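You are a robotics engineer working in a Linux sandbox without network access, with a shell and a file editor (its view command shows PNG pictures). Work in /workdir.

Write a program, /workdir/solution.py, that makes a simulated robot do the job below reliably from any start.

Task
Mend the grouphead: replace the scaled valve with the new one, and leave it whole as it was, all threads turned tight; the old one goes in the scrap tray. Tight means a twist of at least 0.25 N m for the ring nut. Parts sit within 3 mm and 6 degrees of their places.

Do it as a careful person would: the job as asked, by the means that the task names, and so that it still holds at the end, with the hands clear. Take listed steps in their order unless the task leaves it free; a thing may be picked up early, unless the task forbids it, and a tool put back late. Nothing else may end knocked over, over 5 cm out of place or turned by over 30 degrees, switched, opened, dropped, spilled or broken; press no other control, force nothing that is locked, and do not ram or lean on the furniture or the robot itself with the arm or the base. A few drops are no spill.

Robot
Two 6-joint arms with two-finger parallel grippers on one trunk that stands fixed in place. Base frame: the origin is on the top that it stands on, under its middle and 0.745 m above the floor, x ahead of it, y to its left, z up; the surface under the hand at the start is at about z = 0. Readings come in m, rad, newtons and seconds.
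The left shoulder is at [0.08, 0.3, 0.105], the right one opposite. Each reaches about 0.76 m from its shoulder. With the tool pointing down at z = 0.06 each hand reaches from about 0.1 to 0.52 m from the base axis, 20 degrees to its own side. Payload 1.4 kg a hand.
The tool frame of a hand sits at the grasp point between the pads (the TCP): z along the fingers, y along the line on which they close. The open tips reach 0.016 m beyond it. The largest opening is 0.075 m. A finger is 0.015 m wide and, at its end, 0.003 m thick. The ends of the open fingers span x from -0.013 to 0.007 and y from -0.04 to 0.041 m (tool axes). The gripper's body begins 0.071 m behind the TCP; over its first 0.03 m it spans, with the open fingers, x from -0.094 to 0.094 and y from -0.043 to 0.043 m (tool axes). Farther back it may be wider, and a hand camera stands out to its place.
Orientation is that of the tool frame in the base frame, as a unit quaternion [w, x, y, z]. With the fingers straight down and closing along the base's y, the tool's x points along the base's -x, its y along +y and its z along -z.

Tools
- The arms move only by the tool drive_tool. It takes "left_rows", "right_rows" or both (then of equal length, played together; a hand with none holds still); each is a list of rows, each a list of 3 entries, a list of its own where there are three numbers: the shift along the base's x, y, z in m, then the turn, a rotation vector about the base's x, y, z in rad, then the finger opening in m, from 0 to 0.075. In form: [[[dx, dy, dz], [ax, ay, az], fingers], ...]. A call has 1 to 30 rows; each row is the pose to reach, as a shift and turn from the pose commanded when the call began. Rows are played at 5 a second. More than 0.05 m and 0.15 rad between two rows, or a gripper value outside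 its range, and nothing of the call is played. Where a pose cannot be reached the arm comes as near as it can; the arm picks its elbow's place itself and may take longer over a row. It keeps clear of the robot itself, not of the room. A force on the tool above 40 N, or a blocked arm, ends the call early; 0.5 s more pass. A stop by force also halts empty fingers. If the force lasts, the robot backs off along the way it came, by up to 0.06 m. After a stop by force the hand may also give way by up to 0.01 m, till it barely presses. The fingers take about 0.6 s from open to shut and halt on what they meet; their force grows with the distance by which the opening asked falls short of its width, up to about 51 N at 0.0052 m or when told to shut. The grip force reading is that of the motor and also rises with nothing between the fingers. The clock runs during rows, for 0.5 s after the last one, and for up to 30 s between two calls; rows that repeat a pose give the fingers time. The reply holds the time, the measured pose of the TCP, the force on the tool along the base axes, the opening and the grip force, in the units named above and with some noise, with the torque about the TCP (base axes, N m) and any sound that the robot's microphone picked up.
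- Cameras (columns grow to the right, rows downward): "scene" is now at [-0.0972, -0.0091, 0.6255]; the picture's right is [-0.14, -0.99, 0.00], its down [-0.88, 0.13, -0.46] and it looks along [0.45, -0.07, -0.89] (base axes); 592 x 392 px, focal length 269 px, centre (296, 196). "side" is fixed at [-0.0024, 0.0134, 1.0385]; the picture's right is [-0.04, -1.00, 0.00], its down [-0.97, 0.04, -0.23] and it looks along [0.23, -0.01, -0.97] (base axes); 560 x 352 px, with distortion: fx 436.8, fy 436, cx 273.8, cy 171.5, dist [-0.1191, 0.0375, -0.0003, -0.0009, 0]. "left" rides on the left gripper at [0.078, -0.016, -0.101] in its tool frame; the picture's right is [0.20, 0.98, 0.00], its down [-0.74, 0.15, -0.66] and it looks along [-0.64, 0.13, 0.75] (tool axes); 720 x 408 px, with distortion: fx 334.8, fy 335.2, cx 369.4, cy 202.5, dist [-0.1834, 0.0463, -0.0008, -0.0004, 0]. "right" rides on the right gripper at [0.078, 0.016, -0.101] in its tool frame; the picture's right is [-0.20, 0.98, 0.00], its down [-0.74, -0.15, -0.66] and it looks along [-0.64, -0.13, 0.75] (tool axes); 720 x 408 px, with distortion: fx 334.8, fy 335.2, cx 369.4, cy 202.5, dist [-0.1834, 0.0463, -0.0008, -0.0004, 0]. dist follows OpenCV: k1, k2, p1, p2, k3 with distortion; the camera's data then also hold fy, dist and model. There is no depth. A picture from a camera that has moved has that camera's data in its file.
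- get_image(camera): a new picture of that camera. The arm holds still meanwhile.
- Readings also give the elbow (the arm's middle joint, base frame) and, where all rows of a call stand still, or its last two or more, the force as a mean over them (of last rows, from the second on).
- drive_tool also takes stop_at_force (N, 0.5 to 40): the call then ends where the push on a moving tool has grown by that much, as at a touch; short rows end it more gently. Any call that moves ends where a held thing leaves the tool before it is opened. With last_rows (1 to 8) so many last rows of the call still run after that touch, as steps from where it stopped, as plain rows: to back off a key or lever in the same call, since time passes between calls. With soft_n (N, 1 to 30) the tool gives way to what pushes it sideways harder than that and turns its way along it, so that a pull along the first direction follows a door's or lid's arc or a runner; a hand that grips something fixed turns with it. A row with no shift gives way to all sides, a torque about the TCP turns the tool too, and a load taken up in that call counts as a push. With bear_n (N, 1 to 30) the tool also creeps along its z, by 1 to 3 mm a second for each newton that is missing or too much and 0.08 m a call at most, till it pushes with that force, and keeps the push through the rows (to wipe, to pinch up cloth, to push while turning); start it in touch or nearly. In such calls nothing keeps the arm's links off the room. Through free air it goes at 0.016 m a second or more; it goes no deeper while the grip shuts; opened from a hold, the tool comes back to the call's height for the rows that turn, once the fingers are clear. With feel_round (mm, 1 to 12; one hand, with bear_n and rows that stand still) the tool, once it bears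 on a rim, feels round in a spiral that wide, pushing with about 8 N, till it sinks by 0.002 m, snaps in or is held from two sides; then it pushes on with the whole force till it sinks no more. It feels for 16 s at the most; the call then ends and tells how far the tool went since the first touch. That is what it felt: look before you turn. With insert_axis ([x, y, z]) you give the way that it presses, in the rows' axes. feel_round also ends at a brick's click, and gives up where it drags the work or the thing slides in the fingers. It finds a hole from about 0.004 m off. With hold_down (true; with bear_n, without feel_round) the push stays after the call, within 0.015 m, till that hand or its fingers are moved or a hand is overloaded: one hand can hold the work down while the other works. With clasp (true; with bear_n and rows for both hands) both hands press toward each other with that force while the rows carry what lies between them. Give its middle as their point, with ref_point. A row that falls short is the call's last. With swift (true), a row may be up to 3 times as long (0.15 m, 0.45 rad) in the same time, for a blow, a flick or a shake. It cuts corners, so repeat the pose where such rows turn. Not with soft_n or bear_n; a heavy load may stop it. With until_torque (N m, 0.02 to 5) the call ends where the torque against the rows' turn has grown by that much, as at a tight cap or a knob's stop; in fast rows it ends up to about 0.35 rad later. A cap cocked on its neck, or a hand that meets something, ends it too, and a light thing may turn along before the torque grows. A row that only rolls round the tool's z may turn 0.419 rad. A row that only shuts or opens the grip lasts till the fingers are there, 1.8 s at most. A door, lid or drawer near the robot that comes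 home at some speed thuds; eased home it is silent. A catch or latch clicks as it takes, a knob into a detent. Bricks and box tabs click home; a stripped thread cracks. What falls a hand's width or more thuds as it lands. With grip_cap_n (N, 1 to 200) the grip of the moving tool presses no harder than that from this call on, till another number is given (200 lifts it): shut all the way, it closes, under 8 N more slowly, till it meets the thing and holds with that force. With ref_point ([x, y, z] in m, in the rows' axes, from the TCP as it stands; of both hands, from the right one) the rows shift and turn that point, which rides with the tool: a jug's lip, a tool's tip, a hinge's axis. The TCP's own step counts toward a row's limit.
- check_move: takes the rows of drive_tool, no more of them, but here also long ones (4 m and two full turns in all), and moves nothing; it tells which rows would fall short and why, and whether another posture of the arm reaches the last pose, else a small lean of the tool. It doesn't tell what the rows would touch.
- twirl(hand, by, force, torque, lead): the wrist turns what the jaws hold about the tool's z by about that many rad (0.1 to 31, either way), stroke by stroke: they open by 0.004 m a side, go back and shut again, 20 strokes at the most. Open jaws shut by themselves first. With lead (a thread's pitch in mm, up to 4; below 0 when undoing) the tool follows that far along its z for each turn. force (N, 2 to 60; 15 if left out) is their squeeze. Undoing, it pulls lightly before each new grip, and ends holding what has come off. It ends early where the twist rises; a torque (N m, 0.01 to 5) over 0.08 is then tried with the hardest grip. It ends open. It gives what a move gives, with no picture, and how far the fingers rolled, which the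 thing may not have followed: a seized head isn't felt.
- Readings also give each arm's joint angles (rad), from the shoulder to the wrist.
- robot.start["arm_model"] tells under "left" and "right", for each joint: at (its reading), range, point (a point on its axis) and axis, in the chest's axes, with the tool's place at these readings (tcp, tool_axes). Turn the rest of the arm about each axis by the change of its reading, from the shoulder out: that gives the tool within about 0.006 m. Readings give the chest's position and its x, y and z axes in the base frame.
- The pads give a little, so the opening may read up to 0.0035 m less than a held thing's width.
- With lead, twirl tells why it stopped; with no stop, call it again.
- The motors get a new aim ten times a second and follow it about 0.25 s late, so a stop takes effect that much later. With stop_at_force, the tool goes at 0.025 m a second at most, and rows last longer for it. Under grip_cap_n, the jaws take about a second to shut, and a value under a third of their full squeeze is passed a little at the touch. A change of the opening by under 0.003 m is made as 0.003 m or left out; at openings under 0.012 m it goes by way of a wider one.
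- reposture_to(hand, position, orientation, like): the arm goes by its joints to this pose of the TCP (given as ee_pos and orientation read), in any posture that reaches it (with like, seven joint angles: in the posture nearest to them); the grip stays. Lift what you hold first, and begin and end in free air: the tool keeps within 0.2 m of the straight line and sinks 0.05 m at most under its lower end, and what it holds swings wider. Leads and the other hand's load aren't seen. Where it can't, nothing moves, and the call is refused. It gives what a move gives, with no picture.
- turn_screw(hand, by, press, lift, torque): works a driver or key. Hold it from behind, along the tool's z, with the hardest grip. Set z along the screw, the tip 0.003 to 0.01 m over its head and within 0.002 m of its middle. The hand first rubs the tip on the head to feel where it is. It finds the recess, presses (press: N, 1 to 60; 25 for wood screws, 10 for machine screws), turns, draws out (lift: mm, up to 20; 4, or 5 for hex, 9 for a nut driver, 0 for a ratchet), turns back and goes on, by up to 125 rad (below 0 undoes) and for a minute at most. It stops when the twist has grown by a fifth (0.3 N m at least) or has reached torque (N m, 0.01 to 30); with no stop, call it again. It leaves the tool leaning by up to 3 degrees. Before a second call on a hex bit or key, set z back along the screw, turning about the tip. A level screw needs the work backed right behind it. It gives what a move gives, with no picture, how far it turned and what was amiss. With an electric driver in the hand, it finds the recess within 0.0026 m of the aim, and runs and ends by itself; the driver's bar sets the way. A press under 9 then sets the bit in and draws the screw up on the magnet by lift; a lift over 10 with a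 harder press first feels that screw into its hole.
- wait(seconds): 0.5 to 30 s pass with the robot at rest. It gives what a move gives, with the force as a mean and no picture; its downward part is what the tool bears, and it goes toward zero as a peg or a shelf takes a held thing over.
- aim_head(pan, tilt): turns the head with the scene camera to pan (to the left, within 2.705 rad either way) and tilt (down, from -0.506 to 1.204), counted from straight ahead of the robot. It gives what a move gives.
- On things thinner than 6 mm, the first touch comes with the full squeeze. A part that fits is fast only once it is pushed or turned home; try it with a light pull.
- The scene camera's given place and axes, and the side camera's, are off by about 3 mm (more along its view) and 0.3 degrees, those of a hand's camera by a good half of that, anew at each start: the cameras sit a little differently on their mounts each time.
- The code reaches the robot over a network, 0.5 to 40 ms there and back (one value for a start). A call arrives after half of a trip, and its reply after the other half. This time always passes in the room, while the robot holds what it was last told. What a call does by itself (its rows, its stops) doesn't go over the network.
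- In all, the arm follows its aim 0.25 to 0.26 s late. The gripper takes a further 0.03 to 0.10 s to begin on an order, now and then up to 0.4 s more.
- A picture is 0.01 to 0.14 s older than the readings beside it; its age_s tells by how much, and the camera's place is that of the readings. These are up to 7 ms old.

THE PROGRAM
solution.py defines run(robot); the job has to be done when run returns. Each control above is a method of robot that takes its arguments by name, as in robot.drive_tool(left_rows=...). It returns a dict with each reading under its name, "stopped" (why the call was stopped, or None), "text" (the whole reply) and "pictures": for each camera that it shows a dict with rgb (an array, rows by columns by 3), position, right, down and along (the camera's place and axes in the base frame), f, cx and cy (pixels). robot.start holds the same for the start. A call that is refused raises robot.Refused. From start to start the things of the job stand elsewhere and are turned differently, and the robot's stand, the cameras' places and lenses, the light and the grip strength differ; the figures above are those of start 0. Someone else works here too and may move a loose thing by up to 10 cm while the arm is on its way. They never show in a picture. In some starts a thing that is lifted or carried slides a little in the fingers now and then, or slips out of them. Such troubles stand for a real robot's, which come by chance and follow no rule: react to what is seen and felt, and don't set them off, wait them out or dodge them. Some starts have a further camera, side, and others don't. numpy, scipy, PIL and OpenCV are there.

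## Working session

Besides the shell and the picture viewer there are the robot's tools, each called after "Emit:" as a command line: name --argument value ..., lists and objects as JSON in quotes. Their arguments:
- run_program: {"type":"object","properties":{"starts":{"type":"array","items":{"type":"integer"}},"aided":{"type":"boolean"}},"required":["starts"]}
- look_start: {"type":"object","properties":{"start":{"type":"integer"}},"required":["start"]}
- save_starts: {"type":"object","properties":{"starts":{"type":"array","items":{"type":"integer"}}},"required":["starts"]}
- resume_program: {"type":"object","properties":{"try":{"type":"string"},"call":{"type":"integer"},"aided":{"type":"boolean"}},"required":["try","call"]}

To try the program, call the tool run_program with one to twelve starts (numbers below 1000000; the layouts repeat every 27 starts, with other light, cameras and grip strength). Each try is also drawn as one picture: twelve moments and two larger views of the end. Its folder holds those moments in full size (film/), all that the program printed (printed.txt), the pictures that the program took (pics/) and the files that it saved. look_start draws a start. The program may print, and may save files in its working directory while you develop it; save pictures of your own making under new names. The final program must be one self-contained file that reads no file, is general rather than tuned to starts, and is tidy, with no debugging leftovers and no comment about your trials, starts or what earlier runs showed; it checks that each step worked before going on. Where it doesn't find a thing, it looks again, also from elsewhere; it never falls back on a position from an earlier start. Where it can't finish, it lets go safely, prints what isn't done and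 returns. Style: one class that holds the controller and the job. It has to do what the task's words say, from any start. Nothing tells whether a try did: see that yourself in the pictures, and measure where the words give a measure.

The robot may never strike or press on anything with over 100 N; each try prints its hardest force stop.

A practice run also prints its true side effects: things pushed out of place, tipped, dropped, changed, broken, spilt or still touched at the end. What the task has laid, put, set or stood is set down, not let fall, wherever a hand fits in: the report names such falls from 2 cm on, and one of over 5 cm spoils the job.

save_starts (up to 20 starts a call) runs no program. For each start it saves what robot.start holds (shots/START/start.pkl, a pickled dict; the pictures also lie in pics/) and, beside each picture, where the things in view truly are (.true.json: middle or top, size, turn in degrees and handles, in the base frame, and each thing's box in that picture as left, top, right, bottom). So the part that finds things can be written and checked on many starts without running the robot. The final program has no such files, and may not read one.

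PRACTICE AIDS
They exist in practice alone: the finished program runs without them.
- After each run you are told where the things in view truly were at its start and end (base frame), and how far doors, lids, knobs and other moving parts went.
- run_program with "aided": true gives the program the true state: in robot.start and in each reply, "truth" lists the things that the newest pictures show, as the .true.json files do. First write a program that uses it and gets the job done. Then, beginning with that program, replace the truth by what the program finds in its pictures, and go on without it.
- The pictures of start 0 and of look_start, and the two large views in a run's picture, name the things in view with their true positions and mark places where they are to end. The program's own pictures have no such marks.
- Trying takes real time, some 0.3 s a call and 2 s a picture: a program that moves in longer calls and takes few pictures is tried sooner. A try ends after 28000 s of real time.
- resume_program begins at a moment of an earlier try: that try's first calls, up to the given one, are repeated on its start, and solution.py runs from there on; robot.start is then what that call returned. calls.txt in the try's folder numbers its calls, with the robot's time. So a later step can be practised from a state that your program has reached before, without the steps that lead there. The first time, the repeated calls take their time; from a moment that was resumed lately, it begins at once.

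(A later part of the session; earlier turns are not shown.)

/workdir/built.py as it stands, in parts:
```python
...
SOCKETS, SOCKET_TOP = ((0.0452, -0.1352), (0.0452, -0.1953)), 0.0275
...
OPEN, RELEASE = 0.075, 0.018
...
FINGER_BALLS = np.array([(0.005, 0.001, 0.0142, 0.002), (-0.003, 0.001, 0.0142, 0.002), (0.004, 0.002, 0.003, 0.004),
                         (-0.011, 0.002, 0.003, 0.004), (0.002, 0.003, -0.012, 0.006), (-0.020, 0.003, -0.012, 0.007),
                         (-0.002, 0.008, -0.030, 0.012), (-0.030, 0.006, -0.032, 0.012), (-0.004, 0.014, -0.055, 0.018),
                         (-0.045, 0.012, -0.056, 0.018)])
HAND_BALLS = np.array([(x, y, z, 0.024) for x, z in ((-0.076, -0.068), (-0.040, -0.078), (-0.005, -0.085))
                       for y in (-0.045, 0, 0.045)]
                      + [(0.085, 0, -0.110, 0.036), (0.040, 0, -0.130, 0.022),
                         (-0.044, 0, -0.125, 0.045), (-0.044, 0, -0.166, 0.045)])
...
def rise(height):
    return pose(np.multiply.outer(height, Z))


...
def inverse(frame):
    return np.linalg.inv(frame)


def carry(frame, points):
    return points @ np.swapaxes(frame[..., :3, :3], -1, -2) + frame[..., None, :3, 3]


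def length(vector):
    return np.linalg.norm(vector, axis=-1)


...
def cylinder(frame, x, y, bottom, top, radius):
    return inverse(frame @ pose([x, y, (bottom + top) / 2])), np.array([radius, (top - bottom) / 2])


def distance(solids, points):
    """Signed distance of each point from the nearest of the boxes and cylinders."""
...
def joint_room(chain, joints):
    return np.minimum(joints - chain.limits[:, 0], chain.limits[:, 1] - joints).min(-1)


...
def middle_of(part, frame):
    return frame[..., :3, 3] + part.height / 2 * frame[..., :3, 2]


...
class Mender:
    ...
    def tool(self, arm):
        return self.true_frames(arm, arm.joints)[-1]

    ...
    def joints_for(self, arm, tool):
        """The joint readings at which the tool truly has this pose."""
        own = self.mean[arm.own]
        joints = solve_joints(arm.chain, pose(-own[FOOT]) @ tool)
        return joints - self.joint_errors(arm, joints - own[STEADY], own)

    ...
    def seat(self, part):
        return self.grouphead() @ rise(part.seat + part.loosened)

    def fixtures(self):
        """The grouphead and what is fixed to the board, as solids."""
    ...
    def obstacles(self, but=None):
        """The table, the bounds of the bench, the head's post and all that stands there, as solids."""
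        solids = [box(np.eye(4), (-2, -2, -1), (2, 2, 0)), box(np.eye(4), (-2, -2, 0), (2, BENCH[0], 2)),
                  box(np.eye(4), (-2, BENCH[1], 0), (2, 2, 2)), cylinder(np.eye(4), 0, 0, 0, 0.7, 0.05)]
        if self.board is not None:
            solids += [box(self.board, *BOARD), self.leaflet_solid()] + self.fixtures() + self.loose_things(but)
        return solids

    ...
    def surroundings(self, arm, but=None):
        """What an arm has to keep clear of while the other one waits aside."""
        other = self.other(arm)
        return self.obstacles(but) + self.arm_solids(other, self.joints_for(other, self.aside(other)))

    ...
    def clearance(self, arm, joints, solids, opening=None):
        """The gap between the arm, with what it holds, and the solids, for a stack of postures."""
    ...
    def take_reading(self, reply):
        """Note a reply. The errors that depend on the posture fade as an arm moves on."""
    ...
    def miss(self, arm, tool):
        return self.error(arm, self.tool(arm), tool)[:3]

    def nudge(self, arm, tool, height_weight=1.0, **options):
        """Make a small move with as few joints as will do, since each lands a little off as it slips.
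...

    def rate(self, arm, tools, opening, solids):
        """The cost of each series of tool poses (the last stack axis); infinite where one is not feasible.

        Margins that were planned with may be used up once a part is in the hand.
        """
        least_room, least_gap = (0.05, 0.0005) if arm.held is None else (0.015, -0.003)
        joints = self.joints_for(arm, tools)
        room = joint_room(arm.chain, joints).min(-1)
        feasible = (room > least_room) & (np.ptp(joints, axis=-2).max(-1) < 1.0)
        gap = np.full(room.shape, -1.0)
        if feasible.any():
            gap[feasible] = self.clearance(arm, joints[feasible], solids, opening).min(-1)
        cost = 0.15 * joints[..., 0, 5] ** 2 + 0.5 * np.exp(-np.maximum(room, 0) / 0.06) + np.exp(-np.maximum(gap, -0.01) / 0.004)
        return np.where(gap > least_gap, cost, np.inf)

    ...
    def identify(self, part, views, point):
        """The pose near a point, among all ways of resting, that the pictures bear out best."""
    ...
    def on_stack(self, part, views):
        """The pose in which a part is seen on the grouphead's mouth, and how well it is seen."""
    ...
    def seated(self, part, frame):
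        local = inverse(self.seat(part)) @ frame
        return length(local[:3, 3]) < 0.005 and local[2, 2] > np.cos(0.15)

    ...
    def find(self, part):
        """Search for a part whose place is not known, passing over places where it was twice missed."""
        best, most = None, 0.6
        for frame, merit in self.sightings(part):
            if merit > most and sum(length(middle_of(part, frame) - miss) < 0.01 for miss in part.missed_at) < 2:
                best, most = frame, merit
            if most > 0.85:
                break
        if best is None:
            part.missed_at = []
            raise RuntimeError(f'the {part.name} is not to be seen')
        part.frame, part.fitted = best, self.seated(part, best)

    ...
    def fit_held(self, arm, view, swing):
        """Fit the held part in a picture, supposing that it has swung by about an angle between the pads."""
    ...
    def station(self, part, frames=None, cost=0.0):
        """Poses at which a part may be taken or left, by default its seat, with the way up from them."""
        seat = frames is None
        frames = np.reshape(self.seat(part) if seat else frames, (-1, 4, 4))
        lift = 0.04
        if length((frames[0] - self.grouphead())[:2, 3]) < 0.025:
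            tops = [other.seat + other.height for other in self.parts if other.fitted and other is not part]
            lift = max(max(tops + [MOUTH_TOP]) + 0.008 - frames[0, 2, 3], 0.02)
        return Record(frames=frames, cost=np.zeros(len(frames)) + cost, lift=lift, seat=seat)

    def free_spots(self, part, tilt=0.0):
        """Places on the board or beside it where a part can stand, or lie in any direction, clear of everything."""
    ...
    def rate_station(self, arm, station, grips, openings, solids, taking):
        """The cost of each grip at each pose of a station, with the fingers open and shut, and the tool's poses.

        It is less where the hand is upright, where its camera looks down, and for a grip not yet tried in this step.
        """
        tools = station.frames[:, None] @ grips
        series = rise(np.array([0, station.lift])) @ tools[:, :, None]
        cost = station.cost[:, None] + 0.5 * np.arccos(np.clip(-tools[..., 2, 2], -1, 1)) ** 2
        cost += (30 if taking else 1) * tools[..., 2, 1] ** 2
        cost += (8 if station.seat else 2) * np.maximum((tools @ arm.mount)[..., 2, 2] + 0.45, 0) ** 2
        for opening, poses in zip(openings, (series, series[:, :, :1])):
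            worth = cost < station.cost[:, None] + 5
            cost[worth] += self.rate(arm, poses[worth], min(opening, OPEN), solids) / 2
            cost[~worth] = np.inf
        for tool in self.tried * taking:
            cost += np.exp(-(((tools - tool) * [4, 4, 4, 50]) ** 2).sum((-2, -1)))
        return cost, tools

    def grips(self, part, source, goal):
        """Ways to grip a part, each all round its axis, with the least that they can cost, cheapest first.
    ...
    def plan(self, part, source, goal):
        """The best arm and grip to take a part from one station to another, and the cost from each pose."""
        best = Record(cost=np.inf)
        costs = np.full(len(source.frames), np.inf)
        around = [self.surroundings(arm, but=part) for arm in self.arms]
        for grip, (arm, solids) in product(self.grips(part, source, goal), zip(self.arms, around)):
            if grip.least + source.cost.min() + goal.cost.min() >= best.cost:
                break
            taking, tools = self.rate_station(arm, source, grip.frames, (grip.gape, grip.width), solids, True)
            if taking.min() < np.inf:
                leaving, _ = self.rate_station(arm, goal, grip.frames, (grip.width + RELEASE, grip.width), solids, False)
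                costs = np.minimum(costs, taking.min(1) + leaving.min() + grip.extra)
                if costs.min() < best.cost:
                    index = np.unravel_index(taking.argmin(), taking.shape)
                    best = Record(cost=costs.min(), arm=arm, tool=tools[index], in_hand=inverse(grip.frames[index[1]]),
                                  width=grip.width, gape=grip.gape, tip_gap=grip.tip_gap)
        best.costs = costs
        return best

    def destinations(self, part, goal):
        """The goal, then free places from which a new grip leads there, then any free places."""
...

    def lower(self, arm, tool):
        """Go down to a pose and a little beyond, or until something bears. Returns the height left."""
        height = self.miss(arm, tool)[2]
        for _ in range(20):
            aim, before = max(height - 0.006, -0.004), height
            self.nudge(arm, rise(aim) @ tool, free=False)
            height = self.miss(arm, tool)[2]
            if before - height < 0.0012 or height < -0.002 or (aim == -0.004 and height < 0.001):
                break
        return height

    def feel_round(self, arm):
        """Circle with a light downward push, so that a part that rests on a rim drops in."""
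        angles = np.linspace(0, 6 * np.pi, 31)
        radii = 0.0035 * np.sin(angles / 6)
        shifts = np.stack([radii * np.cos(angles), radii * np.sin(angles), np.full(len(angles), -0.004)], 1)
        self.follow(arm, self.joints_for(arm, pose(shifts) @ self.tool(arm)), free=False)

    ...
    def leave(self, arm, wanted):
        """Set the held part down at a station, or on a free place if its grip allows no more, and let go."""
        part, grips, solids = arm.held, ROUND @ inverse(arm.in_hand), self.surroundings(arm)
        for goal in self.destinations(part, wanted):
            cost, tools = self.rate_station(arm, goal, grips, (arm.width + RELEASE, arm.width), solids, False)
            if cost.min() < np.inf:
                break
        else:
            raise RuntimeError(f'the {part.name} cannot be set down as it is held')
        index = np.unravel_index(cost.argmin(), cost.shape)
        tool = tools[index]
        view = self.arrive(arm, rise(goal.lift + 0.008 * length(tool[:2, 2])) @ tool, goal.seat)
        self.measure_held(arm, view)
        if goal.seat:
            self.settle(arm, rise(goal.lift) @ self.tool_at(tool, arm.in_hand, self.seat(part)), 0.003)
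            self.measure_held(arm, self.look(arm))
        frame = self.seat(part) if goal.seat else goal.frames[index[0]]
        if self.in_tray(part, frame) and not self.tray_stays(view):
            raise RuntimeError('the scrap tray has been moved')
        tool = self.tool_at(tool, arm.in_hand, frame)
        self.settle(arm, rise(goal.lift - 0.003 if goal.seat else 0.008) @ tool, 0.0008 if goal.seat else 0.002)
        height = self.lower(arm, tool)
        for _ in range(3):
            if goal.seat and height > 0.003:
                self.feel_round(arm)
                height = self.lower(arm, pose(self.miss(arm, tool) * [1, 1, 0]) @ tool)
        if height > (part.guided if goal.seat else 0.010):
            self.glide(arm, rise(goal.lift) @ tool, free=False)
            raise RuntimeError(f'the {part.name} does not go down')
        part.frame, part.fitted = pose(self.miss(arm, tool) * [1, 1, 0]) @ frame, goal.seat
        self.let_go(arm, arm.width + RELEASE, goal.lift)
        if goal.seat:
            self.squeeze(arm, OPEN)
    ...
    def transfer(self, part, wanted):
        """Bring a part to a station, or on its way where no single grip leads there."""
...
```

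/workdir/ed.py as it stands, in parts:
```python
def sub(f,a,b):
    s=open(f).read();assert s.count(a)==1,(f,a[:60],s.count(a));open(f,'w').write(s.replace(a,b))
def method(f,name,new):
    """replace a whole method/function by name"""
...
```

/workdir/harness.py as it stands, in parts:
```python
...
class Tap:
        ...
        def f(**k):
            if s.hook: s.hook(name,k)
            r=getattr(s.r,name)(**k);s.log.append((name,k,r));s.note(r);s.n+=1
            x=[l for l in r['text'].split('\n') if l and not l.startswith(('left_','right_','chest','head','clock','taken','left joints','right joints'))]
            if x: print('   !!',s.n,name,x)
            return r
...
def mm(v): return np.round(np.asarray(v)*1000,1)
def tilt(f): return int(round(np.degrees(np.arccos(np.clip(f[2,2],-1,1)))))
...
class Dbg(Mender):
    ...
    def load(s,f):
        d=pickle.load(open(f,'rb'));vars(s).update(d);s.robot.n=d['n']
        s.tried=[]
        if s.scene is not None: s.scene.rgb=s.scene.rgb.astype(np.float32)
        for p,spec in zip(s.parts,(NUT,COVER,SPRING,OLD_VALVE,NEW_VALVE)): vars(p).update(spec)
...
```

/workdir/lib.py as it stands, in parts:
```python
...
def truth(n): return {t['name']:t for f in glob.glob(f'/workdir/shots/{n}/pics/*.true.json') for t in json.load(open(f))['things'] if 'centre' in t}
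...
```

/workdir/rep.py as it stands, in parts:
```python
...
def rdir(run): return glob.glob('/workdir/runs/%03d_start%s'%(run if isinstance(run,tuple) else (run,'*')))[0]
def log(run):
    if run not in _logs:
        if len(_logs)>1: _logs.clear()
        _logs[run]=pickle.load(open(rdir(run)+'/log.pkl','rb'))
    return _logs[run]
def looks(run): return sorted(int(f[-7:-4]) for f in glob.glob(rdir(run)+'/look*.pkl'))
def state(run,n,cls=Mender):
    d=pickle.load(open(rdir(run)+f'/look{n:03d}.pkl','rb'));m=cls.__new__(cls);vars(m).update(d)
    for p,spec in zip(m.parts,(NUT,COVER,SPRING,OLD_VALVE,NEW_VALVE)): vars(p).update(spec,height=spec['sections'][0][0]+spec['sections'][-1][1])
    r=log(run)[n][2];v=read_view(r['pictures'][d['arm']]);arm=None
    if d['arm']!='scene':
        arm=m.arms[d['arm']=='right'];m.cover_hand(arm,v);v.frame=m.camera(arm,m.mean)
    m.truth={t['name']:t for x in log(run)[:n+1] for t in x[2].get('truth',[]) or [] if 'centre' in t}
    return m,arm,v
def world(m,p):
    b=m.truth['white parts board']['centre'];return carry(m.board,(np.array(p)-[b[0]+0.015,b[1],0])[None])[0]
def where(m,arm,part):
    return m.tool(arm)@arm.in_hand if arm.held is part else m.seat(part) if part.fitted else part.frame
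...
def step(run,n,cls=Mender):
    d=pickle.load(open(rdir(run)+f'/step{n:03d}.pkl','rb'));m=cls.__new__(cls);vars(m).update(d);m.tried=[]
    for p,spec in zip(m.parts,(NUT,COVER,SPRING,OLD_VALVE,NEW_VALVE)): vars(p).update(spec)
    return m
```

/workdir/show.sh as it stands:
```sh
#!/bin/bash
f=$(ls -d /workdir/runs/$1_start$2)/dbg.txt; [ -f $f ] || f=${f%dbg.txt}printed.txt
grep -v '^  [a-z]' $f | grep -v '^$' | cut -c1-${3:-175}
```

View /workdir/o.png

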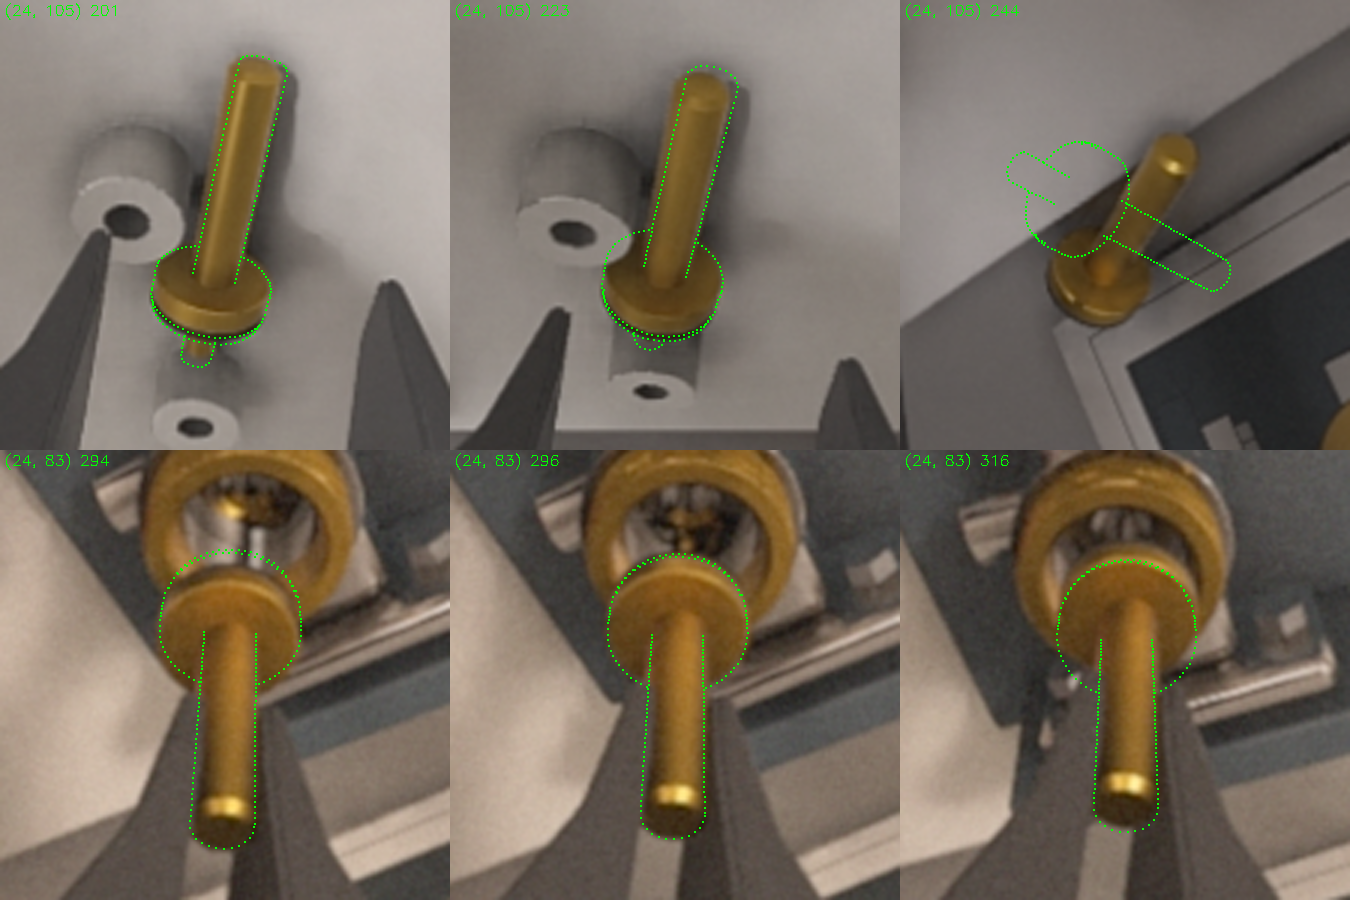

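```bash
cd /workdir; ls runs/024_start105/step*; cat > t3.py <<'E'
from rep import *
m,arm,v=state((24,105),250);m.tried=[]
p=m.new_valve
m2,a2,v2=state((24,105),244);m3,a3,v3=state((24,105),242)
t=time.time();b=m2.identify(p,[v3,v2],np.array([0.404,-0.042,0.025]));print(time.time()-t,b.merit);f=b.frame
print(mm(f[:3,3]),f[:3,2],m.truth['new valve'])
pickle.dump(f,open('f105.pkl','wb'))
print('leaflet',mm(m.leaflet[:3,3]),m.leaflet[:3,0],'board',mm(m.board[:3,3]))
p.frame=f
src=m.station(p,f[None]);goal=m.free_spots(p,1.73)
G=m.grips(p,src,goal);print(len(G))
names=['table','bench','bench','post','board','leaflet']
for arm in m.arms:
    solids=m.surroundings(arm,but=p);rows=[]
    for g in G:
        tools=f@g.frames
        ok=np.flatnonzero((np.abs(tools[:,2,1])<0.3)&(tools[:,2,2]<-0.2))
        for i in ok:
            J=m.joints_for(arm,rise(np.array([0,0.04]))@tools[i]);room=joint_room(arm.chain,J).min()
            if room>0.05:
                gaps=[m.clearance(arm,J,[s],g.gape).min() for s in solids[:6]]+[m.clearance(arm,J,solids[6:],g.gape).min()]
                rows.append((min(gaps),g.width,g.gape,g.tip_gap,tilt(tools[i]),tilt(g.frames[i]),mm(g.frames[i][:3,3]),mm(gaps)))
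    rows.sort(key=lambda r:-r[0]);print(arm.name,len(rows))
    for r in rows[:6]: print(r)
E
python t3.py
```

```text
runs/024_start105/step000.pkl
runs/024_start105/step019.pkl
runs/024_start105/step110.pkl
runs/024_start105/step126.pkl
runs/024_start105/step149.pkl
runs/024_start105/step167.pkl
runs/024_start105/step197.pkl
runs/024_start105/step212.pkl
runs/024_start105/step234.pkl
runs/024_start105/step244.pkl
runs/024_start105/step250.pkl
runs/024_start105/step308.pkl
23.729084968566895 2.3001344074384216
[439.1 -88.9  12. ] [-0.4057  0.914   0.0072] {'name': 'new valve', 'centre': [0.421, -0.06, 0.013], 'size': [0.022, 0.022, 0.062], 'yaw': -138.0, 'tilt': 82, 'foot_top_z': [-0.006, 0.033]}
leaflet [437.4 111.5   0. ] [1.     0.0057 0.    ] board [303.3  75.7  -0. ]
570
left 658
(np.float64(-0.004319918014109135), 0.008, 0.038, 0.005, 162, 96, array([-8.7,  3.2, 51.2]), array([ -0.5, 101. , 101. , 101. ,  -4.3,  -1.6,  -1.3]))
(np.float64(-0.005049506478011608), 0.008, 0.022, 0.0015, 162, 96, array([-5.4,  2. , 50.8]), array([ -1.5, 103.4, 103.4, 103.4,  -5. ,  -4.1,  -4.7]))
(np.float64(-0.005825322026386857), 0.008, 0.022, 0.005, 162, 96, array([-8.7,  3.2, 51.2]), array([  1.8, 101. , 101. , 101. ,  -5.8,  -1.6,  -1.3]))
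(np.float64(-0.007344826400279999), 0.008, 0.038, 0.0015, 162, 96, array([-5.4,  2. , 50.8]), array([ -3.8, 103.4, 103.4, 103.4,  -7.3,  -4.1,  -4.7]))
(np.float64(-0.009846178606152535), 0.008, 0.038, 0.005, 167, 102, array([-9.4,  1.7, 52.7]), array([  2.8, 124.3, 124.3, 124.3,  -7.6,  -9.8,  -7.4]))
(np.float64(-0.009846178606152535), 0.008, 0.022, 0.005, 167, 102, array([-9.4,  1.7, 52.7]), array([  3.7, 124.3, 124.3, 124.3,  -7.7,  -9.8,  -7.4]))
right 1284
(np.float64(-0.0018845762088894845), 0.008, 0.022, 0.005, 163, 91, array([-8.3,  3. , 38.1]), array([  1.7, 197.1, 204.3, 169.4,  -1.9,  -1.4,   0.4]))
(np.float64(-0.0018925924301147461), 0.008, 0.022, 0.005, 162, 85, array([-8.7,  3.2, 37.3]), array([  1.7, 187.4, 205.3, 175.3,  -1.9,  -1.2,  10. ]))
(np.float64(-0.002422477722167969), 0.008, 0.022, 0.005, 160, 79, array([-9. ,  3.3, 36.7]), array([  1.7, 179.2, 205.8, 180.8,  -2.4,  -0.9,  20.3]))
(np.float64(-0.0026558001041412354), 0.008, 0.022, 0.005, 173, 91, array([-8.7,  1.5, 38.1]), array([  3.6, 188.8, 188.8, 172.6,  -2.7,  -2. ,   2.1]))
(np.float64(-0.002985085964202881), 0.008, 0.022, 0.005, 171, 85, array([-9.1,  1.6, 37.3]), array([  3.6, 190.9, 190.9, 178.3,  -3. ,  -1.8,  11.3]))
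(np.float64(-0.0030099709033966065), 0.008, 0.022, 0.005, 156, 73, array([-9.1,  3.3, 36.4]), array([  1.7, 172.6, 206.1, 185.9,  -3. ,  -0.5,  28.6]))
```

```bash
cd /workdir; cat > t4.py <<'E'
from rep import *
import re,sys
ring=[(0.019,0.011)]
R={0:[],1:[]};S={0:[],1:[]}
for d in sorted(glob.glob('runs/024_start*')):
    s=int(d.split('start')[1]);run=(24,s);txt=open(d+'/dbg.txt').read()
    held=sorted({(int(n),nm) for n,nm in re.findall(r' held (\d+) (new valve|scaled valve)',txt)})
    for n,nm in held:
        if n not in looks(run): continue
        out=[]
        for k in (0,1):
            m,arm,v=state(run,n);p=arm.held
            if p is None: break
            p.rings=ring*k;t=m.truth[p.name]
            old=m.tool(arm)@arm.in_hand;r=m.fit_held(arm,v,0.0)
            e=middle_of(p,r.frame)-world(m,t['centre']);e0=middle_of(p,old)-world(m,t['centre'])
            R[k].append((length(e0)*1000,length(e)*1000,abs(tilt(old)-t['tilt']),abs(tilt(r.frame)-t['tilt']),r.seen,nm=='new valve'))
            out.append(f'seen {r.seen:.2f} foot {mm((r.frame-old)[:3,3])} err {mm(e)} tilt {tilt(r.frame)}/{t["tilt"]}')
        if out and (abs(R[0][-1][1]-R[1][-1][1])>0.7 or abs(R[0][-1][3]-R[1][-1][3])>1): print(s,n,nm,*out,sep=' | ')
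    for n,k in re.findall(r' on_stack (\d+) new valve views (\d)',txt):
        n=int(n);L=[x for x in looks(run) if x<=n][-int(k):];out=[]
        for j in (0,1):
            vs=[state(run,x)[2] for x in L];m=state(run,n)[0];p=m.new_valve;p.rings=ring*j
            f,me=m.on_stack(p,vs);out.append(f'{me:.2f} {mm((f-m.seat(p))[:3,3])} {tilt(f)} {m.seated(p,f)}')
        print('  stack',s,n,k,*out,sep=' | ')
for k in R:
    a=np.array(R[k]);print(k,a[a[:,5]==1].mean(0),a[a[:,5]==0].mean(0))
E
python t4.py
```

```text
102 | 184 | new valve | seen 0.61 foot [-0.3 -0.5 -0.8] err [ 0.7 -0.5  0.3] tilt 0/2 | seen 0.40 foot [-0.3 -2.  -0.9] err [ 0.8 -1.1  0.2] tilt 2/2
  stack | 102 | 204 | 1 | 0.48 [-5.4  0.6 10.5] 8 False | 0.48 [-5.4  0.6 10.5] 8 False
  stack | 102 | 208 | 2 | 0.76 [2.  3.6 0.6] 3 True | 0.78 [1.5 4.8 0.1] 4 False
  stack | 106 | 210 | 1 | 0.81 [ 6.7 -4.2 41. ] 4 False | 1.02 [ 4.3 -3.1 41. ] 9 False
  stack | 106 | 215 | 2 | 1.02 [0.4 0.2 1.3] 1 True | 1.02 [0.4 0.2 1.3] 1 True
  stack | 107 | 221 | 1 | 0.58 [-2.5 -7.8 39.9] 12 False | 0.90 [ 3.4 -3.8 41.4] 10 False
  stack | 107 | 226 | 2 | 0.95 [ 3.3 -1.6  2. ] 3 True | 0.96 [-3.3  4.1  0.5] 5 False
56 | 271 | new valve | seen 0.78 foot [-0.1 -0.8 -1. ] err [-0.1 -1.  -1. ] tilt 1/0 | seen 0.57 foot [ 1.2  3.8 -2. ] err [ 0.8  1.1 -2.1] tilt 4/0
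  stack | 56 | 289 | 1 | 0.66 [-0.  -0.2  2.5] 1 True | 0.66 [-0.  -0.2  2.5] 1 True
  stack | 59 | 222 | 1 | 0.41 [-5.3 -6.3 30.8] 12 False | 0.77 [ 0.5 -0.7 32.1] 7 False
  stack | 59 | 227 | 2 | 0.79 [ 1.4  0.6 -0.1] 1 True | 0.79 [ 1.4  0.6 -0.1] 1 True
75 | 189 | new valve | seen 0.71 foot [-0.3 -0.3  0. ] err [-0.5  0.  -0. ] tilt 1/0 | seen 0.63 foot [ 0.6  2.3 -0.1] err [ 0.   1.4 -0.2] tilt 3/0
  stack | 75 | 206 | 1 | 0.56 [ 3.4 -2.1 10.3] 5 False | 0.74 [ 1.1  1.7 32.1] 8 False
  stack | 75 | 210 | 2 | 0.83 [0.4 0.7 0.5] 1 True | 0.83 [0.4 0.7 0.5] 1 True
  stack | 78 | 192 | 1 | 0.43 [ 1.6  7.  42.6] 10 False | 0.56 [-4.1 -0.3 19.4] 12 False
  stack | 78 | 196 | 2 | 0.95 [ 0.3  1.  -0.1] 1 True | 0.95 [ 0.3  1.  -0.1] 1 True
  stack | 79 | 221 | 1 | 0.74 [ 7.5 -6.9 41.6] 10 False | 0.89 [ 1.5 -2.  32.1] 7 False
  stack | 79 | 226 | 2 | 0.87 [0.4 1.  0.8] 0 True | 0.87 [0.4 1.  0.8] 0 True
  stack | 80 | 221 | 1 | 0.66 [-0.6  0.6  5.5] 1 False | 0.83 [ 3.8  2.9 41.4] 9 False
  stack | 80 | 225 | 2 | 0.97 [2.1 0.5 0.4] 1 True | 0.97 [2.1 0.5 0.4] 1 True
83 | 296 | new valve | seen 0.79 foot [ 3.1 -2.   0.8] err [ 2.7 -0.2  0.5] tilt 4/0 | seen 0.59 foot [ 0.1 -0.7 -0.8] err [ 1.1  0.2 -0.9] tilt 0/0
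83 | 316 | new valve | seen 0.69 foot [ 1.2 -0.5 -0.5] err [ 4.  -0.4  0.1] tilt 1/5 | seen 0.67 foot [-2.7  1.1 -1. ] err [ 2.1  0.2 -0.4] tilt 3/5
83 | 317 | new valve | seen 0.71 foot [-0.   0.2 -0.4] err [ 3.9 -0.3 -0.3] tilt 1/5 | seen 0.61 foot [-1.   0.3 -4. ] err [ 3.1 -0.1 -3.9] tilt 1/5
83 | 335 | new valve | seen 0.62 foot [ 0.7 -0.4 -0.4] err [ 4.3  0.8 -0.8] tilt 0/6 | seen 0.54 foot [-0.9 -0.6 -4.6] err [ 2.8  0.5 -5. ] tilt 0/6
83 | 336 | new valve | seen 0.60 foot [-0.3  0.   0.2] err [ 4.1  0.7 -0.6] tilt 0/6 | seen 0.53 foot [-1.9 -0.2 -3.9] err [ 2.6  0.4 -4.6] tilt 1/6
  stack | 83 | 224 | 1 | 0.60 [-5.6  1.  10.2] 6 False | 0.60 [-5.6  1.  10.2] 6 False
  stack | 83 | 228 | 2 | 0.84 [3.  3.6 1.1] 4 True | 0.84 [1.9 5.1 0.6] 5 False
  stack | 83 | 359 | 1 | 0.65 [-0.4  1.7  1.3] 1 True | 0.65 [-0.4  1.7  1.3] 1 True
  stack | 86 | 227 | 1 | 0.64 [-0.8  2.5 40.4] 15 False | 0.82 [ 1.9 -1.9 32.3] 5 False
  stack | 86 | 232 | 2 | 0.87 [0.3 0.2 0.3] 0 True | 0.87 [0.3 0.2 0.3] 0 True
0 [1.9615 1.8547 1.1667 1.1389 0.5928 1.    ] [2.1576 1.9617 0.25   0.5833 0.7311 0.    ]
1 [1.9615 1.9329 1.1667 1.0833 0.5711 1.    ] [2.1576 1.9791 0.25   0.5833 0.7544 0.    ]
```

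```bash
cd /workdir; cat > t5.py <<'E'
from rep import *
run=(24,105)
for n0,ns in ((201,(206,207,208)),(223,(228,229,230,231,232,233))):
    m,arm,v=state(run,n0)
    for n in range(n0+1,ns[-1]+1):
        m.take_reading(log(run)[n][2])
        if n in ns:
            T=m.tool(arm);f=FINGER_BALLS+[0,m.reading['left_opening']/2,0,0];b=np.vstack([f,f*[1,-1,1,1]]);P=carry(T,b[:,:3])
            s=[cylinder(m.board,x,y,0,SOCKET_TOP,0.0105) for x,y in SOCKETS]
            d=distance(s,P)-b[:,3]
            print(n,'socket gap',mm(d.min()),'ball',d.argmin(),'z',mm(P[d.argmin()]),'ground',mm((P[:,2]-b[:,3]).min()-0.012),'plate',mm((distance(m.fixtures()[:8],P)-b[:,3]).min()),'hand',mm((distance(m.obstacles(),carry(T,HAND_BALLS[:,:3]))-HAND_BALLS[:,3]).min()))
E
python t5.py
```

```text
206 socket gap 13.6 ball 11 z [349.4 -46.3  42.8] ground 26.4 plate 51.1 hand 39.8
207 socket gap 1.5 ball 11 z [348.9 -46.1  28.9] ground 12.8 plate 45.3 hand 29.0
208 socket gap 1.4 ball 11 z [349.2 -46.1  28.7] ground 12.9 plate 44.6 hand 29.5
228 socket gap 2.1 ball 11 z [349.5 -45.2  24.1] ground 6.4 plate 24.9 hand 10.6
229 socket gap 1.6 ball 11 z [349.7 -45.7  24.4] ground 6.7 plate 25.3 hand 10.2
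230 socket gap 0.7 ball 11 z [351.3 -46.9  22.9] ground 5.2 plate 25.9 hand 10.8
231 socket gap 0.7 ball 11 z [351.5 -47.   22.2] ground 4.4 plate 25.9 hand 10.8
232 socket gap 0.9 ball 11 z [351.7 -46.8  22.3] ground 4.5 plate 25.8 hand 10.9
233 socket gap 8.3 ball 11 z [367.4 -52.4  25. ] ground 7.3 plate 31.1 hand 12.0
```

```bash
cd /workdir; ./show.sh 024 59 170 | sed -n '/put_in ring nut/,$p' | grep -v none; for s in 56 102; do echo "#### $s"; sed -n '/put_in valve spring/,/put_in ring/p' runs/024_start$s/dbg.txt | grep -v '^  [lh]' | cut -c1-150; done;  grep -h "lower.*valve cover" runs/024_start*/dbg.txt | awk '{print}' | cut -c1-90 | wc -l
```

```text
== step 352 put_in ring nut
 plan ring nut: left cost 0.70 lean 10 pitch 10 gape 0.075 tip None inhand [ 3.6  0.  19.7] 0.3s
 confirm 355 ring nut 121/137 moved [ 0.  -0.4 -0.4] before err [ 1.2  0.4 -0.5] tilt 0/0 after err [ 1.3 -0.1 -0.9] tilt 0/0
   !! 363 drive_tool ['stopped in row 5 (left hand): the held thing left the tool; the commanded pose is now the measured one']
Mishap: the ring nut slipped out of the fingers
 near 373 ring nut [230. 268.  25.] merit 1.25 [243.9 274.7  21.2] err [ 1.4 -0.5 -0.8] tilt 0/0 21s
 plan ring nut: left cost 0.75 lean 10 pitch 10 gape 0.075 tip None inhand [ 3.6  0.  19.7] 0.4s
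 confirm 375 ring nut 121/137 moved [0.1 1.  0. ] before err [ 1.4 -0.5 -0.8] tilt 0/0 after err [ 1.5  0.5 -0.8] tilt 1/0
 held 384 ring nut seen 0.84 foot [ 0.5 -0.1 -5.9] before err [0.6 0.4 8.1] tilt 1/6 after err [0.4 0.8 2.1] tilt 5/6
 held 386 ring nut seen 0.81 foot [ 0.6 -0.7 -1.3] before err [-0.1  0.6  2.5] tilt 0/2 after err [ 0.5 -0.   1.2] tilt 1/2
 lower 397 ring nut n=7 miss [ 0.6 -0.4  0.4] F [2.1, -2.9, 5.6]
Mishap: the left arm does not reach
== step 400 screw_down
   !! 455 drive_tool ['stopped in row 13 (left hand): the torque grew by the amount asked; the commanded pose is now the measured one']
 tighten True loos 0.3 [0.05, 0.01, 0.04, 0.25, 0.44, 0.44, 0.51, 0.48, 0.23, 0.23, 0.37, 0.51, 0.57, 0.66, 0.05, 0.03]
== step 480 withdraw
The grouphead is mended.
#### 56
== step 289 put_in valve spring
 plan valve spring: left cost 0.49 lean 5 pitch 5 gape 0.046 tip None inhand [ 3.4  0.  37.8] 1.0s
 confirm 292 valve spring 58/60 moved [0.7 0.4 0.5] before err [-0.3 -0.  -1. ] tilt 0/0 after err [ 0.4  0.3 -0.5] tilt 1/0
  settle 293 n=1 miss [-0.4 -0.8 -1.3]
  settle 294 n=1 miss [-0.2  0.2 -1.2]
 held 300 valve spring seen 0.43 foot [0.1 0.6 0.3] before err [ 0.7  0.6 -0.3] tilt 0/1 after err [ 0.7  1.3 -0.1] tilt 0/1
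  settle 300 n=0 miss [-0.4  1.5  1.9]
 held 301 valve spring seen 0.37 foot [0.1 0.1 0.2] before err [0.5 1.3 0.1] tilt 0/1 after err [0.6 1.5 0.3] tilt 1/1
 held 301 valve spring seen 0.54 foot [ 18.8 -15.2   9.7] before err [0.5 1.3 0.1] tilt 0/1 after err [ 9.1 -5.4  4.2] tilt 45/1
  settle 302 n=1 miss [ 0.3 -0.3  0.9]
 lower 312 valve spring n=10 miss [-1.2  0.8 -0.4] F [-0.7, -0.2, 5.3]
 on_stack 317 valve spring views 1 merit 1.00 [0. 0. 0.] err [ 1.3 -0.3  0. ] tilt 0/0
== step 317 put_in valve cover
 plan valve cover: left cost 0.22 lean 5 pitch 5 gape 0.055 tip None inhand [ 3.5 -0.  38.8] 0.3s
 confirm 320 valve cover 121/156 moved [1.8 0.8 0.4] before err [-1.2  0.2  0. ] tilt 0/0 after err [0.6 1.  0.4] tilt 1/0
  settle 321 n=1 miss [-1.5  0.1  0.3]
  settle 324 n=3 miss [-0.4  0.2  0.4]
 held 330 valve cover seen 0.72 foot [-0.9  1.   0.2] before err [1.5 0.3 1.4] tilt 0/1 after err [0.9 1.  1.6] tilt 1/1
  settle 331 n=1 miss [-1.3  1.3 -2.9]
 held 332 valve cover seen 0.81 foot [ 0.4 -0.2  0.2] before err [0.6 0.4 0.8] tilt 2/1 after err [0.7 0.4 1. ] tilt 1/1
  settle 333 n=1 miss [-0.   0.2 -1.2]
 lower 335 valve cover n=2 miss [-0.5  0.1 32.7] F [2.0, -0.6, 5.7]
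 lower 338 valve cover n=1 miss [-0.3  0.2 32.5] F [-1.5, 1.9, 3.6]
 lower 341 valve cover n=1 miss [-0.4 -0.1 32.5] F [-1.9, 1.9, 4.1]
 lower 344 valve cover n=1 miss [-0.4 -0.1 32.5] F [-2.2, 1.5, 5.0]
Mishap: the valve cover does not go down
 held 348 valve cover seen 0.80 foot [-0.3  0.4  0.2] before err [0.9 1.3 1. ] tilt 1/1 after err [0.7 1.5 1.2] tilt 1/1
  settle 348 n=0 miss [-0.5  0.1 -0.8]
 held 349 valve cover seen 0.80 foot [-0.1  0.1  0.2] before err [0.8 1.4 1.2] tilt 1/1 after err [0.6 1.5 1.4] tilt 1/1
  settle 350 n=1 miss [-0.1  0.6  0. ]
 lower 355 valve cover n=5 miss [ 0.2 -0.8 21. ] F [5.5, -2.2, 6.0]
 lower 361 valve cover n=4 miss [-0.7  0.1  1. ] F [1.3, -0.6, 6.8]
 on_stack 366 valve cover views 1 merit 1.08 [ 0.9 -0.   5.5] err [-0.2  1.3  5.4] tilt 4/0
 on_stack 370 valve cover views 2 merit 1.20 [ 0.7 -1.   3. ] err [0.4 0.4 3. ] tilt 2/0
== step 370 put_in ring nut
#### 102
== step 281 put_in valve spring
 plan valve spring: left cost 0.50 lean 5 pitch 5 gape 0.046 tip None inhand [ 3.4  0.  37.8] 0.4s
 confirm 283 valve spring 46/60 moved [0.7 0.3 0.4] before err [ 0.2  0.1 -1. ] tilt 0/0 after err [ 0.9  0.4 -0.6] tilt 1/0
  settle 284 n=1 miss [ 0.  -0.4  1.1]
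  settle 288 n=4 miss [-0.   0.1 -0.2]
 held 294 valve spring seen 0.46 foot [-0.1  0.4  0. ] before err [ 1.  -0.2  0.7] tilt 0/0 after err [0.9 0.1 0.8] tilt 0/0
  settle 294 n=0 miss [0.9 0.9 1.8]
 held 295 valve spring seen 0.45 foot [0.1 0.1 0. ] before err [ 0.8 -0.1  0.8] tilt 0/0 after err [ 0.9 -0.   0.8] tilt 0/0
  settle 297 n=2 miss [-0.3 -0.2 -0.7]
 lower 304 valve spring n=7 miss [-0.8  0.1  0.3] F [5.5, -3.1, 6.3]
 on_stack 309 valve spring views 1 merit 1.00 [0. 0. 0.] err [ 2.1 -0.7 -0. ] tilt 0/0
== step 309 put_in valve cover
 plan valve cover: left cost 0.23 lean 5 pitch 5 gape 0.055 tip None inhand [ 3.5 -0.  38.8] 0.5s
 confirm 312 valve cover 115/154 moved [0.7 0.4 0.4] before err [1.  0.1 0. ] tilt 0/0 after err [1.7 0.5 0.4] tilt 1/0
  settle 313 n=1 miss [-1.1 -0.6 -1.1]
  settle 315 n=2 miss [-0.8  0.2 -0. ]
 held 321 valve cover seen 0.70 foot [-0.8  0.5  0.5] before err [ 1.8 -0.   1. ] tilt 0/0 after err [1.3 0.4 1.4] tilt 1/0
  settle 321 n=0 miss [0.1 2.2 0.4]
 held 322 valve cover seen 0.70 foot [-0.1  0.   0.2] before err [1.3 0.3 1.4] tilt 1/0 after err [1.1 0.4 1.5] tilt 1/0
  settle 324 n=2 miss [-0.4 -0.1 -0.6]
 lower 329 valve cover n=5 miss [ 0.1 -0.3 20.4] F [0.4, -0.1, 2.8]
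 lower 332 valve cover n=1 miss [ 0.1  0.1 20.3] F [-4.8, 2.3, 1.8]
 lower 335 valve cover n=1 miss [-0.6 -0.4 20.4] F [-4.1, 0.7, 2.1]
 lower 338 valve cover n=1 miss [ 0.3 -0.2 20.2] F [-3.3, 1.4, 2.9]
Mishap: the valve cover does not go down
 held 342 valve cover seen 0.74 foot [-0.3  0.3  0.3] before err [0.9 0.7 1. ] tilt 1/1 after err [0.7 0.9 1.2] tilt 1/1
  settle 342 n=0 miss [-0.3 -0.2 -3.8]
 held 343 valve cover seen 0.74 foot [-0.  0.  0.] before err [0.8 0.9 1.2] tilt 1/1 after err [0.7 0.9 1.2] tilt 1/1
  settle 343 n=0 miss [-0.3 -0.1 -0.8]
 lower 347 valve cover n=4 miss [-0.5  0.4 20.8] F [2.5, -2.9, 3.6]
 lower 352 valve cover n=3 miss [ 1.5 -1.5  0.2] F [0.1, -0.1, 7.0]
 on_stack 357 valve cover views 1 merit 0.96 [ 1.7 -0.   6.3] err [-0.3  1.4  6.2] tilt 6/0
 on_stack 361 valve cover views 2 merit 1.24 [0.3 0.1 2.8] err [0.  1.2 2.8] tilt 1/0
== step 361 put_in ring nut
37
```

```bash
cd /workdir; cat ed.py; cat > e1.py <<'E'
from ed import *
method('g_handle','lower','''    def lower(self, arm, tool):
        """Go down to a pose and a little beyond, or until something bears. Returns the height left.

        A halt well above the pose may be mere friction, so it is tried once more with a longer step.
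        """
        height, halted = self.miss(arm, tool)[2], False
        for _ in range(20):
            aim, before = max(height - 0.006, -0.004) - 0.004 * halted, height
            self.nudge(arm, rise(aim) @ tool, free=False)
            height = self.miss(arm, tool)[2]
            slow = before - height < 0.0012
            if height < -0.002 or (aim <= -0.004 and height < 0.001) or (slow and (halted or height < 0.004)):
                break
            halted = slow
        return height
''')
sub('g_handle','''    def feel_round(self, arm):''','''    def feel_round(self, arm, radius):''')
sub('g_handle','radii = 0.0035 * np.sin','radii = radius * np.sin')
sub('g_handle','''        for _ in range(3):
            if goal.seat and height > 0.003:
                self.feel_round(arm)''','''        for radius in (0.0035, 0.0045, 0.006):
            if goal.seat and height > 0.003:
                self.feel_round(arm, radius)''')
sub('f_find','''            if most > 0.85:
                break''','''            if most > 0.85 or (best is not None and self.seated(part, best)):
                break''')
sub('f_find','''        local = inverse(self.seat(part)) @ frame
        return length(local[:3, 3]) < 0.005 and local[2, 2] > np.cos(0.15)''','''        offset = middle_of(part, frame) - middle_of(part, self.seat(part))
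        return length(offset) < 0.005 and frame[2, 2] > np.cos(0.15)''')
sub('g_handle','grip.frames, (grip.gape, grip.width), solids, True)','grip.frames, (grip.gape + 0.006, grip.width), solids, True)')
sub('g_handle','lift=lift, seat=seat)','lift=lift, seat=seat, slack=0.0)')
sub('g_handle','min(opening, OPEN), solids) / 2','min(opening, OPEN), solids, station.slack) / 2')
sub('d_core','def rate(self, arm, tools, opening, solids):','def rate(self, arm, tools, opening, solids, slack=0.0):')
sub('d_core','np.where(gap > least_gap, cost, np.inf)','np.where(gap > least_gap - slack, cost, np.inf)')
sub('g_handle','''        for goal in self.destinations(part, wanted):
            plan = self.plan(part, source, goal)
            if plan.cost < np.inf:
                self.take(part, source, plan)
                return self.leave(plan.arm, goal)
''','''        for slack in (0.0, 0.004):  # in a tight corner the fingers may have to brush past things
            source.slack = slack
            for goal in self.destinations(part, wanted):
                plan = self.plan(part, source, goal)
                if plan.cost < np.inf:
                    self.take(part, source, plan)
                    return self.leave(plan.arm, goal)
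''')
E
python e1.py; cat > t6.py <<'E'
from rep import *
class P(Dbg):
    def take(s,part,source,plan): print('TAKE',source.slack);raise RuntimeError('ok')
for run,n,f in (((24,105),197,None),((24,105),250,'f105.pkl'),((24,56),214,None),((24,59),164,None),((24,78),157,None),((24,79),None,None)):
    if n is None: n=int([l for l in open(rdir(run)+'/dbg.txt') if 'put_in new' in l][0].split()[2])
    m=step(run,n,P);p=m.new_valve
    if f: p.frame=pickle.load(open(f,'rb'))
    print(run,n)
    try: m.transfer(p,m.station(p))
    except RuntimeError as e: print(e)
E
python t6.py
```

```text
def sub(f,a,b):
    s=open(f).read();assert s.count(a)==1,(f,a[:60],s.count(a));open(f,'w').write(s.replace(a,b))
def method(f,name,new):
    """replace a whole method/function by name"""
    import re
    s=open(f).read();m=re.search(r'^( *)def '+name+r'\(',s,re.M);assert m,name;ind=m.group(1)
    e=re.search(r'\n {0,%d}\S'%len(ind),s[m.end():])
    end=len(s) if not e else m.end()+1+e.start()
    gap='\n\n' if not ind else '\n'
    open(f,'w').write(s[:m.start()]+(new.strip('\n')+'\n'+gap if new.strip() else '')+s[end:])
(24, 105) 197
 plan new valve none 1.9s
 plan new valve: left cost 5.44 lean 66 pitch 33 gape 0.038 tip 0.0015 inhand [-48.   -0.   35.8] 5.9s
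 plan new valve: left cost 9.63 lean 89 pitch 12 gape 0.038 tip 0.005 inhand [-50.   -0.   16.8] 2.3sTraceback (most recent call last):
  File "/workdir/e1.py", line 2, in <module>
    method('g_handle','lower','''    def lower(self, arm, tool):
    ~~~~~~^^^^^^^^^^^^^^^^^^^^^^^^^^^^^^^^^^^^^^^^^^^^^^^^^^^^^^
            """Go down to a pose and a little beyond, or until something bears. Returns the height left.
            ^^^^^^^^^^^^^^^^^^^^^^^^^^^^^^^^^^^^^^^^^^^^^^^^^^^^^^^^^^^^^^^^^^^^^^^^^^^^^^^^^^^^^^^^^^^^
    ...<12 lines>...
            return height
            ^^^^^^^^^^^^^
    ''')
    ^^^^
  File "/workdir/ed.py", line 6, in method
    s=open(f).read();m=re.search(r'^( *)def '+name+r'\(',s,re.M);assert m,name;ind=m.group(1)
      ~~~~^^^
FileNotFoundError: [Errno 2] No such file or directory: 'g_handle'
Traceback (most recent call last):
  File "/workdir/t6.py", line 9, in <module>
    try: m.transfer(p,m.station(p))
         ~~~~~~~~~~^^^^^^^^^^^^^^^^
  File "built", line 1447, in transfer
    self.take(part, source, plan)
    ~~~~~~~~~^^^^^^^^^^^^^^^^^^^^
  File "/workdir/t6.py", line 3, in take
    def take(s,part,source,plan): print('TAKE',source.slack);raise RuntimeError('ok')
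                                               ^^^^^^^^^^^^
AttributeError: 'types.SimpleNamespace' object has no attribute 'slack'
```

```bash
cd /workdir; sed -i "s|^def sub(f,a,b):|def full(f): return f if '/' in f else f'src/{f}.py'\ndef sub(f,a,b):\n    f=full(f)|; s|^    import re$|    import re;f=full(f)|" ed.py; python e1.py && python t6.py
```

```text
(24, 105) 197
 plan new valve none 1.8s
 plan new valve: left cost 5.44 lean 66 pitch 33 gape 0.038 tip 0.0015 inhand [-48.   -0.   35.8] 5.8s
 plan new valve: left cost 9.56 lean 89 pitch 12 gape 0.038 tip 0.005 inhand [-50.   -0.   16.8] 2.4s
TAKE 0.0
ok
(24, 105) 250
 plan new valve none 2.7s
 plan new valve: left cost 5.43 lean 66 pitch 33 gape 0.038 tip 0.0015 inhand [-48.   -0.   35.8] 5.6s
 plan new valve none 3.4s
 plan new valve: left cost 0.93 lean 5 pitch 5 gape 0.038 tip None inhand [ 5.2  0.  57.8] 0.8s
 plan new valve none 3.0s
 plan new valve none 3.7s
 plan new valve none 2.5s
 plan new valve none 2.5s
 plan new valve: left cost 5.43 lean 66 pitch 33 gape 0.038 tip 0.0015 inhand [-48.   -0.   35.8] 5.8s
 plan new valve none 4.1s
 plan new valve: left cost 0.93 lean 5 pitch 5 gape 0.038 tip None inhand [ 5.2  0.  57.8] 1.0s
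 plan new valve none 2.5s
 plan new valve none 4.1s
 plan new valve none 2.8s
no arm can move the new valve
(24, 56) 214
 plan new valve none 0.7s
 plan new valve: left cost 5.66 lean 61 pitch 38 gape 0.038 tip 0.0015 inhand [-46.6   0.   41.8] 6.5s
 plan new valve: right cost 9.92 lean 124 pitch 9 gape 0.038 tip 0.005 inhand [ 45.    0.  -16.1] 2.2s
TAKE 0.0
ok
(24, 59) 164
 plan new valve none 0.9s
 plan new valve: right cost 5.29 lean 61 pitch 38 gape 0.038 tip 0.0015 inhand [-46.6   0.   41.8] 5.2s
 plan new valve: left cost 12.23 lean 129 pitch 31 gape 0.022 tip 0.0015 inhand [ 33.3   0.  -13.1] 2.5s
TAKE 0.0
ok
(24, 78) 157
 plan new valve: left cost 5.06 lean 66 pitch 33 gape 0.038 tip 0.0015 inhand [-48.   -0.   36.3] 1.3s
TAKE 0.0
ok
(24, 79) 163
 plan new valve none 0.4s
 plan new valve: right cost 5.31 lean 61 pitch 38 gape 0.038 tip 0.0015 inhand [-46.6   0.   41.8] 5.3s
 plan new valve: right cost 10.26 lean 112 pitch 3 gape 0.038 tip 0.005 inhand [48.2  0.  -7. ] 2.3s
TAKE 0.0
ok
```

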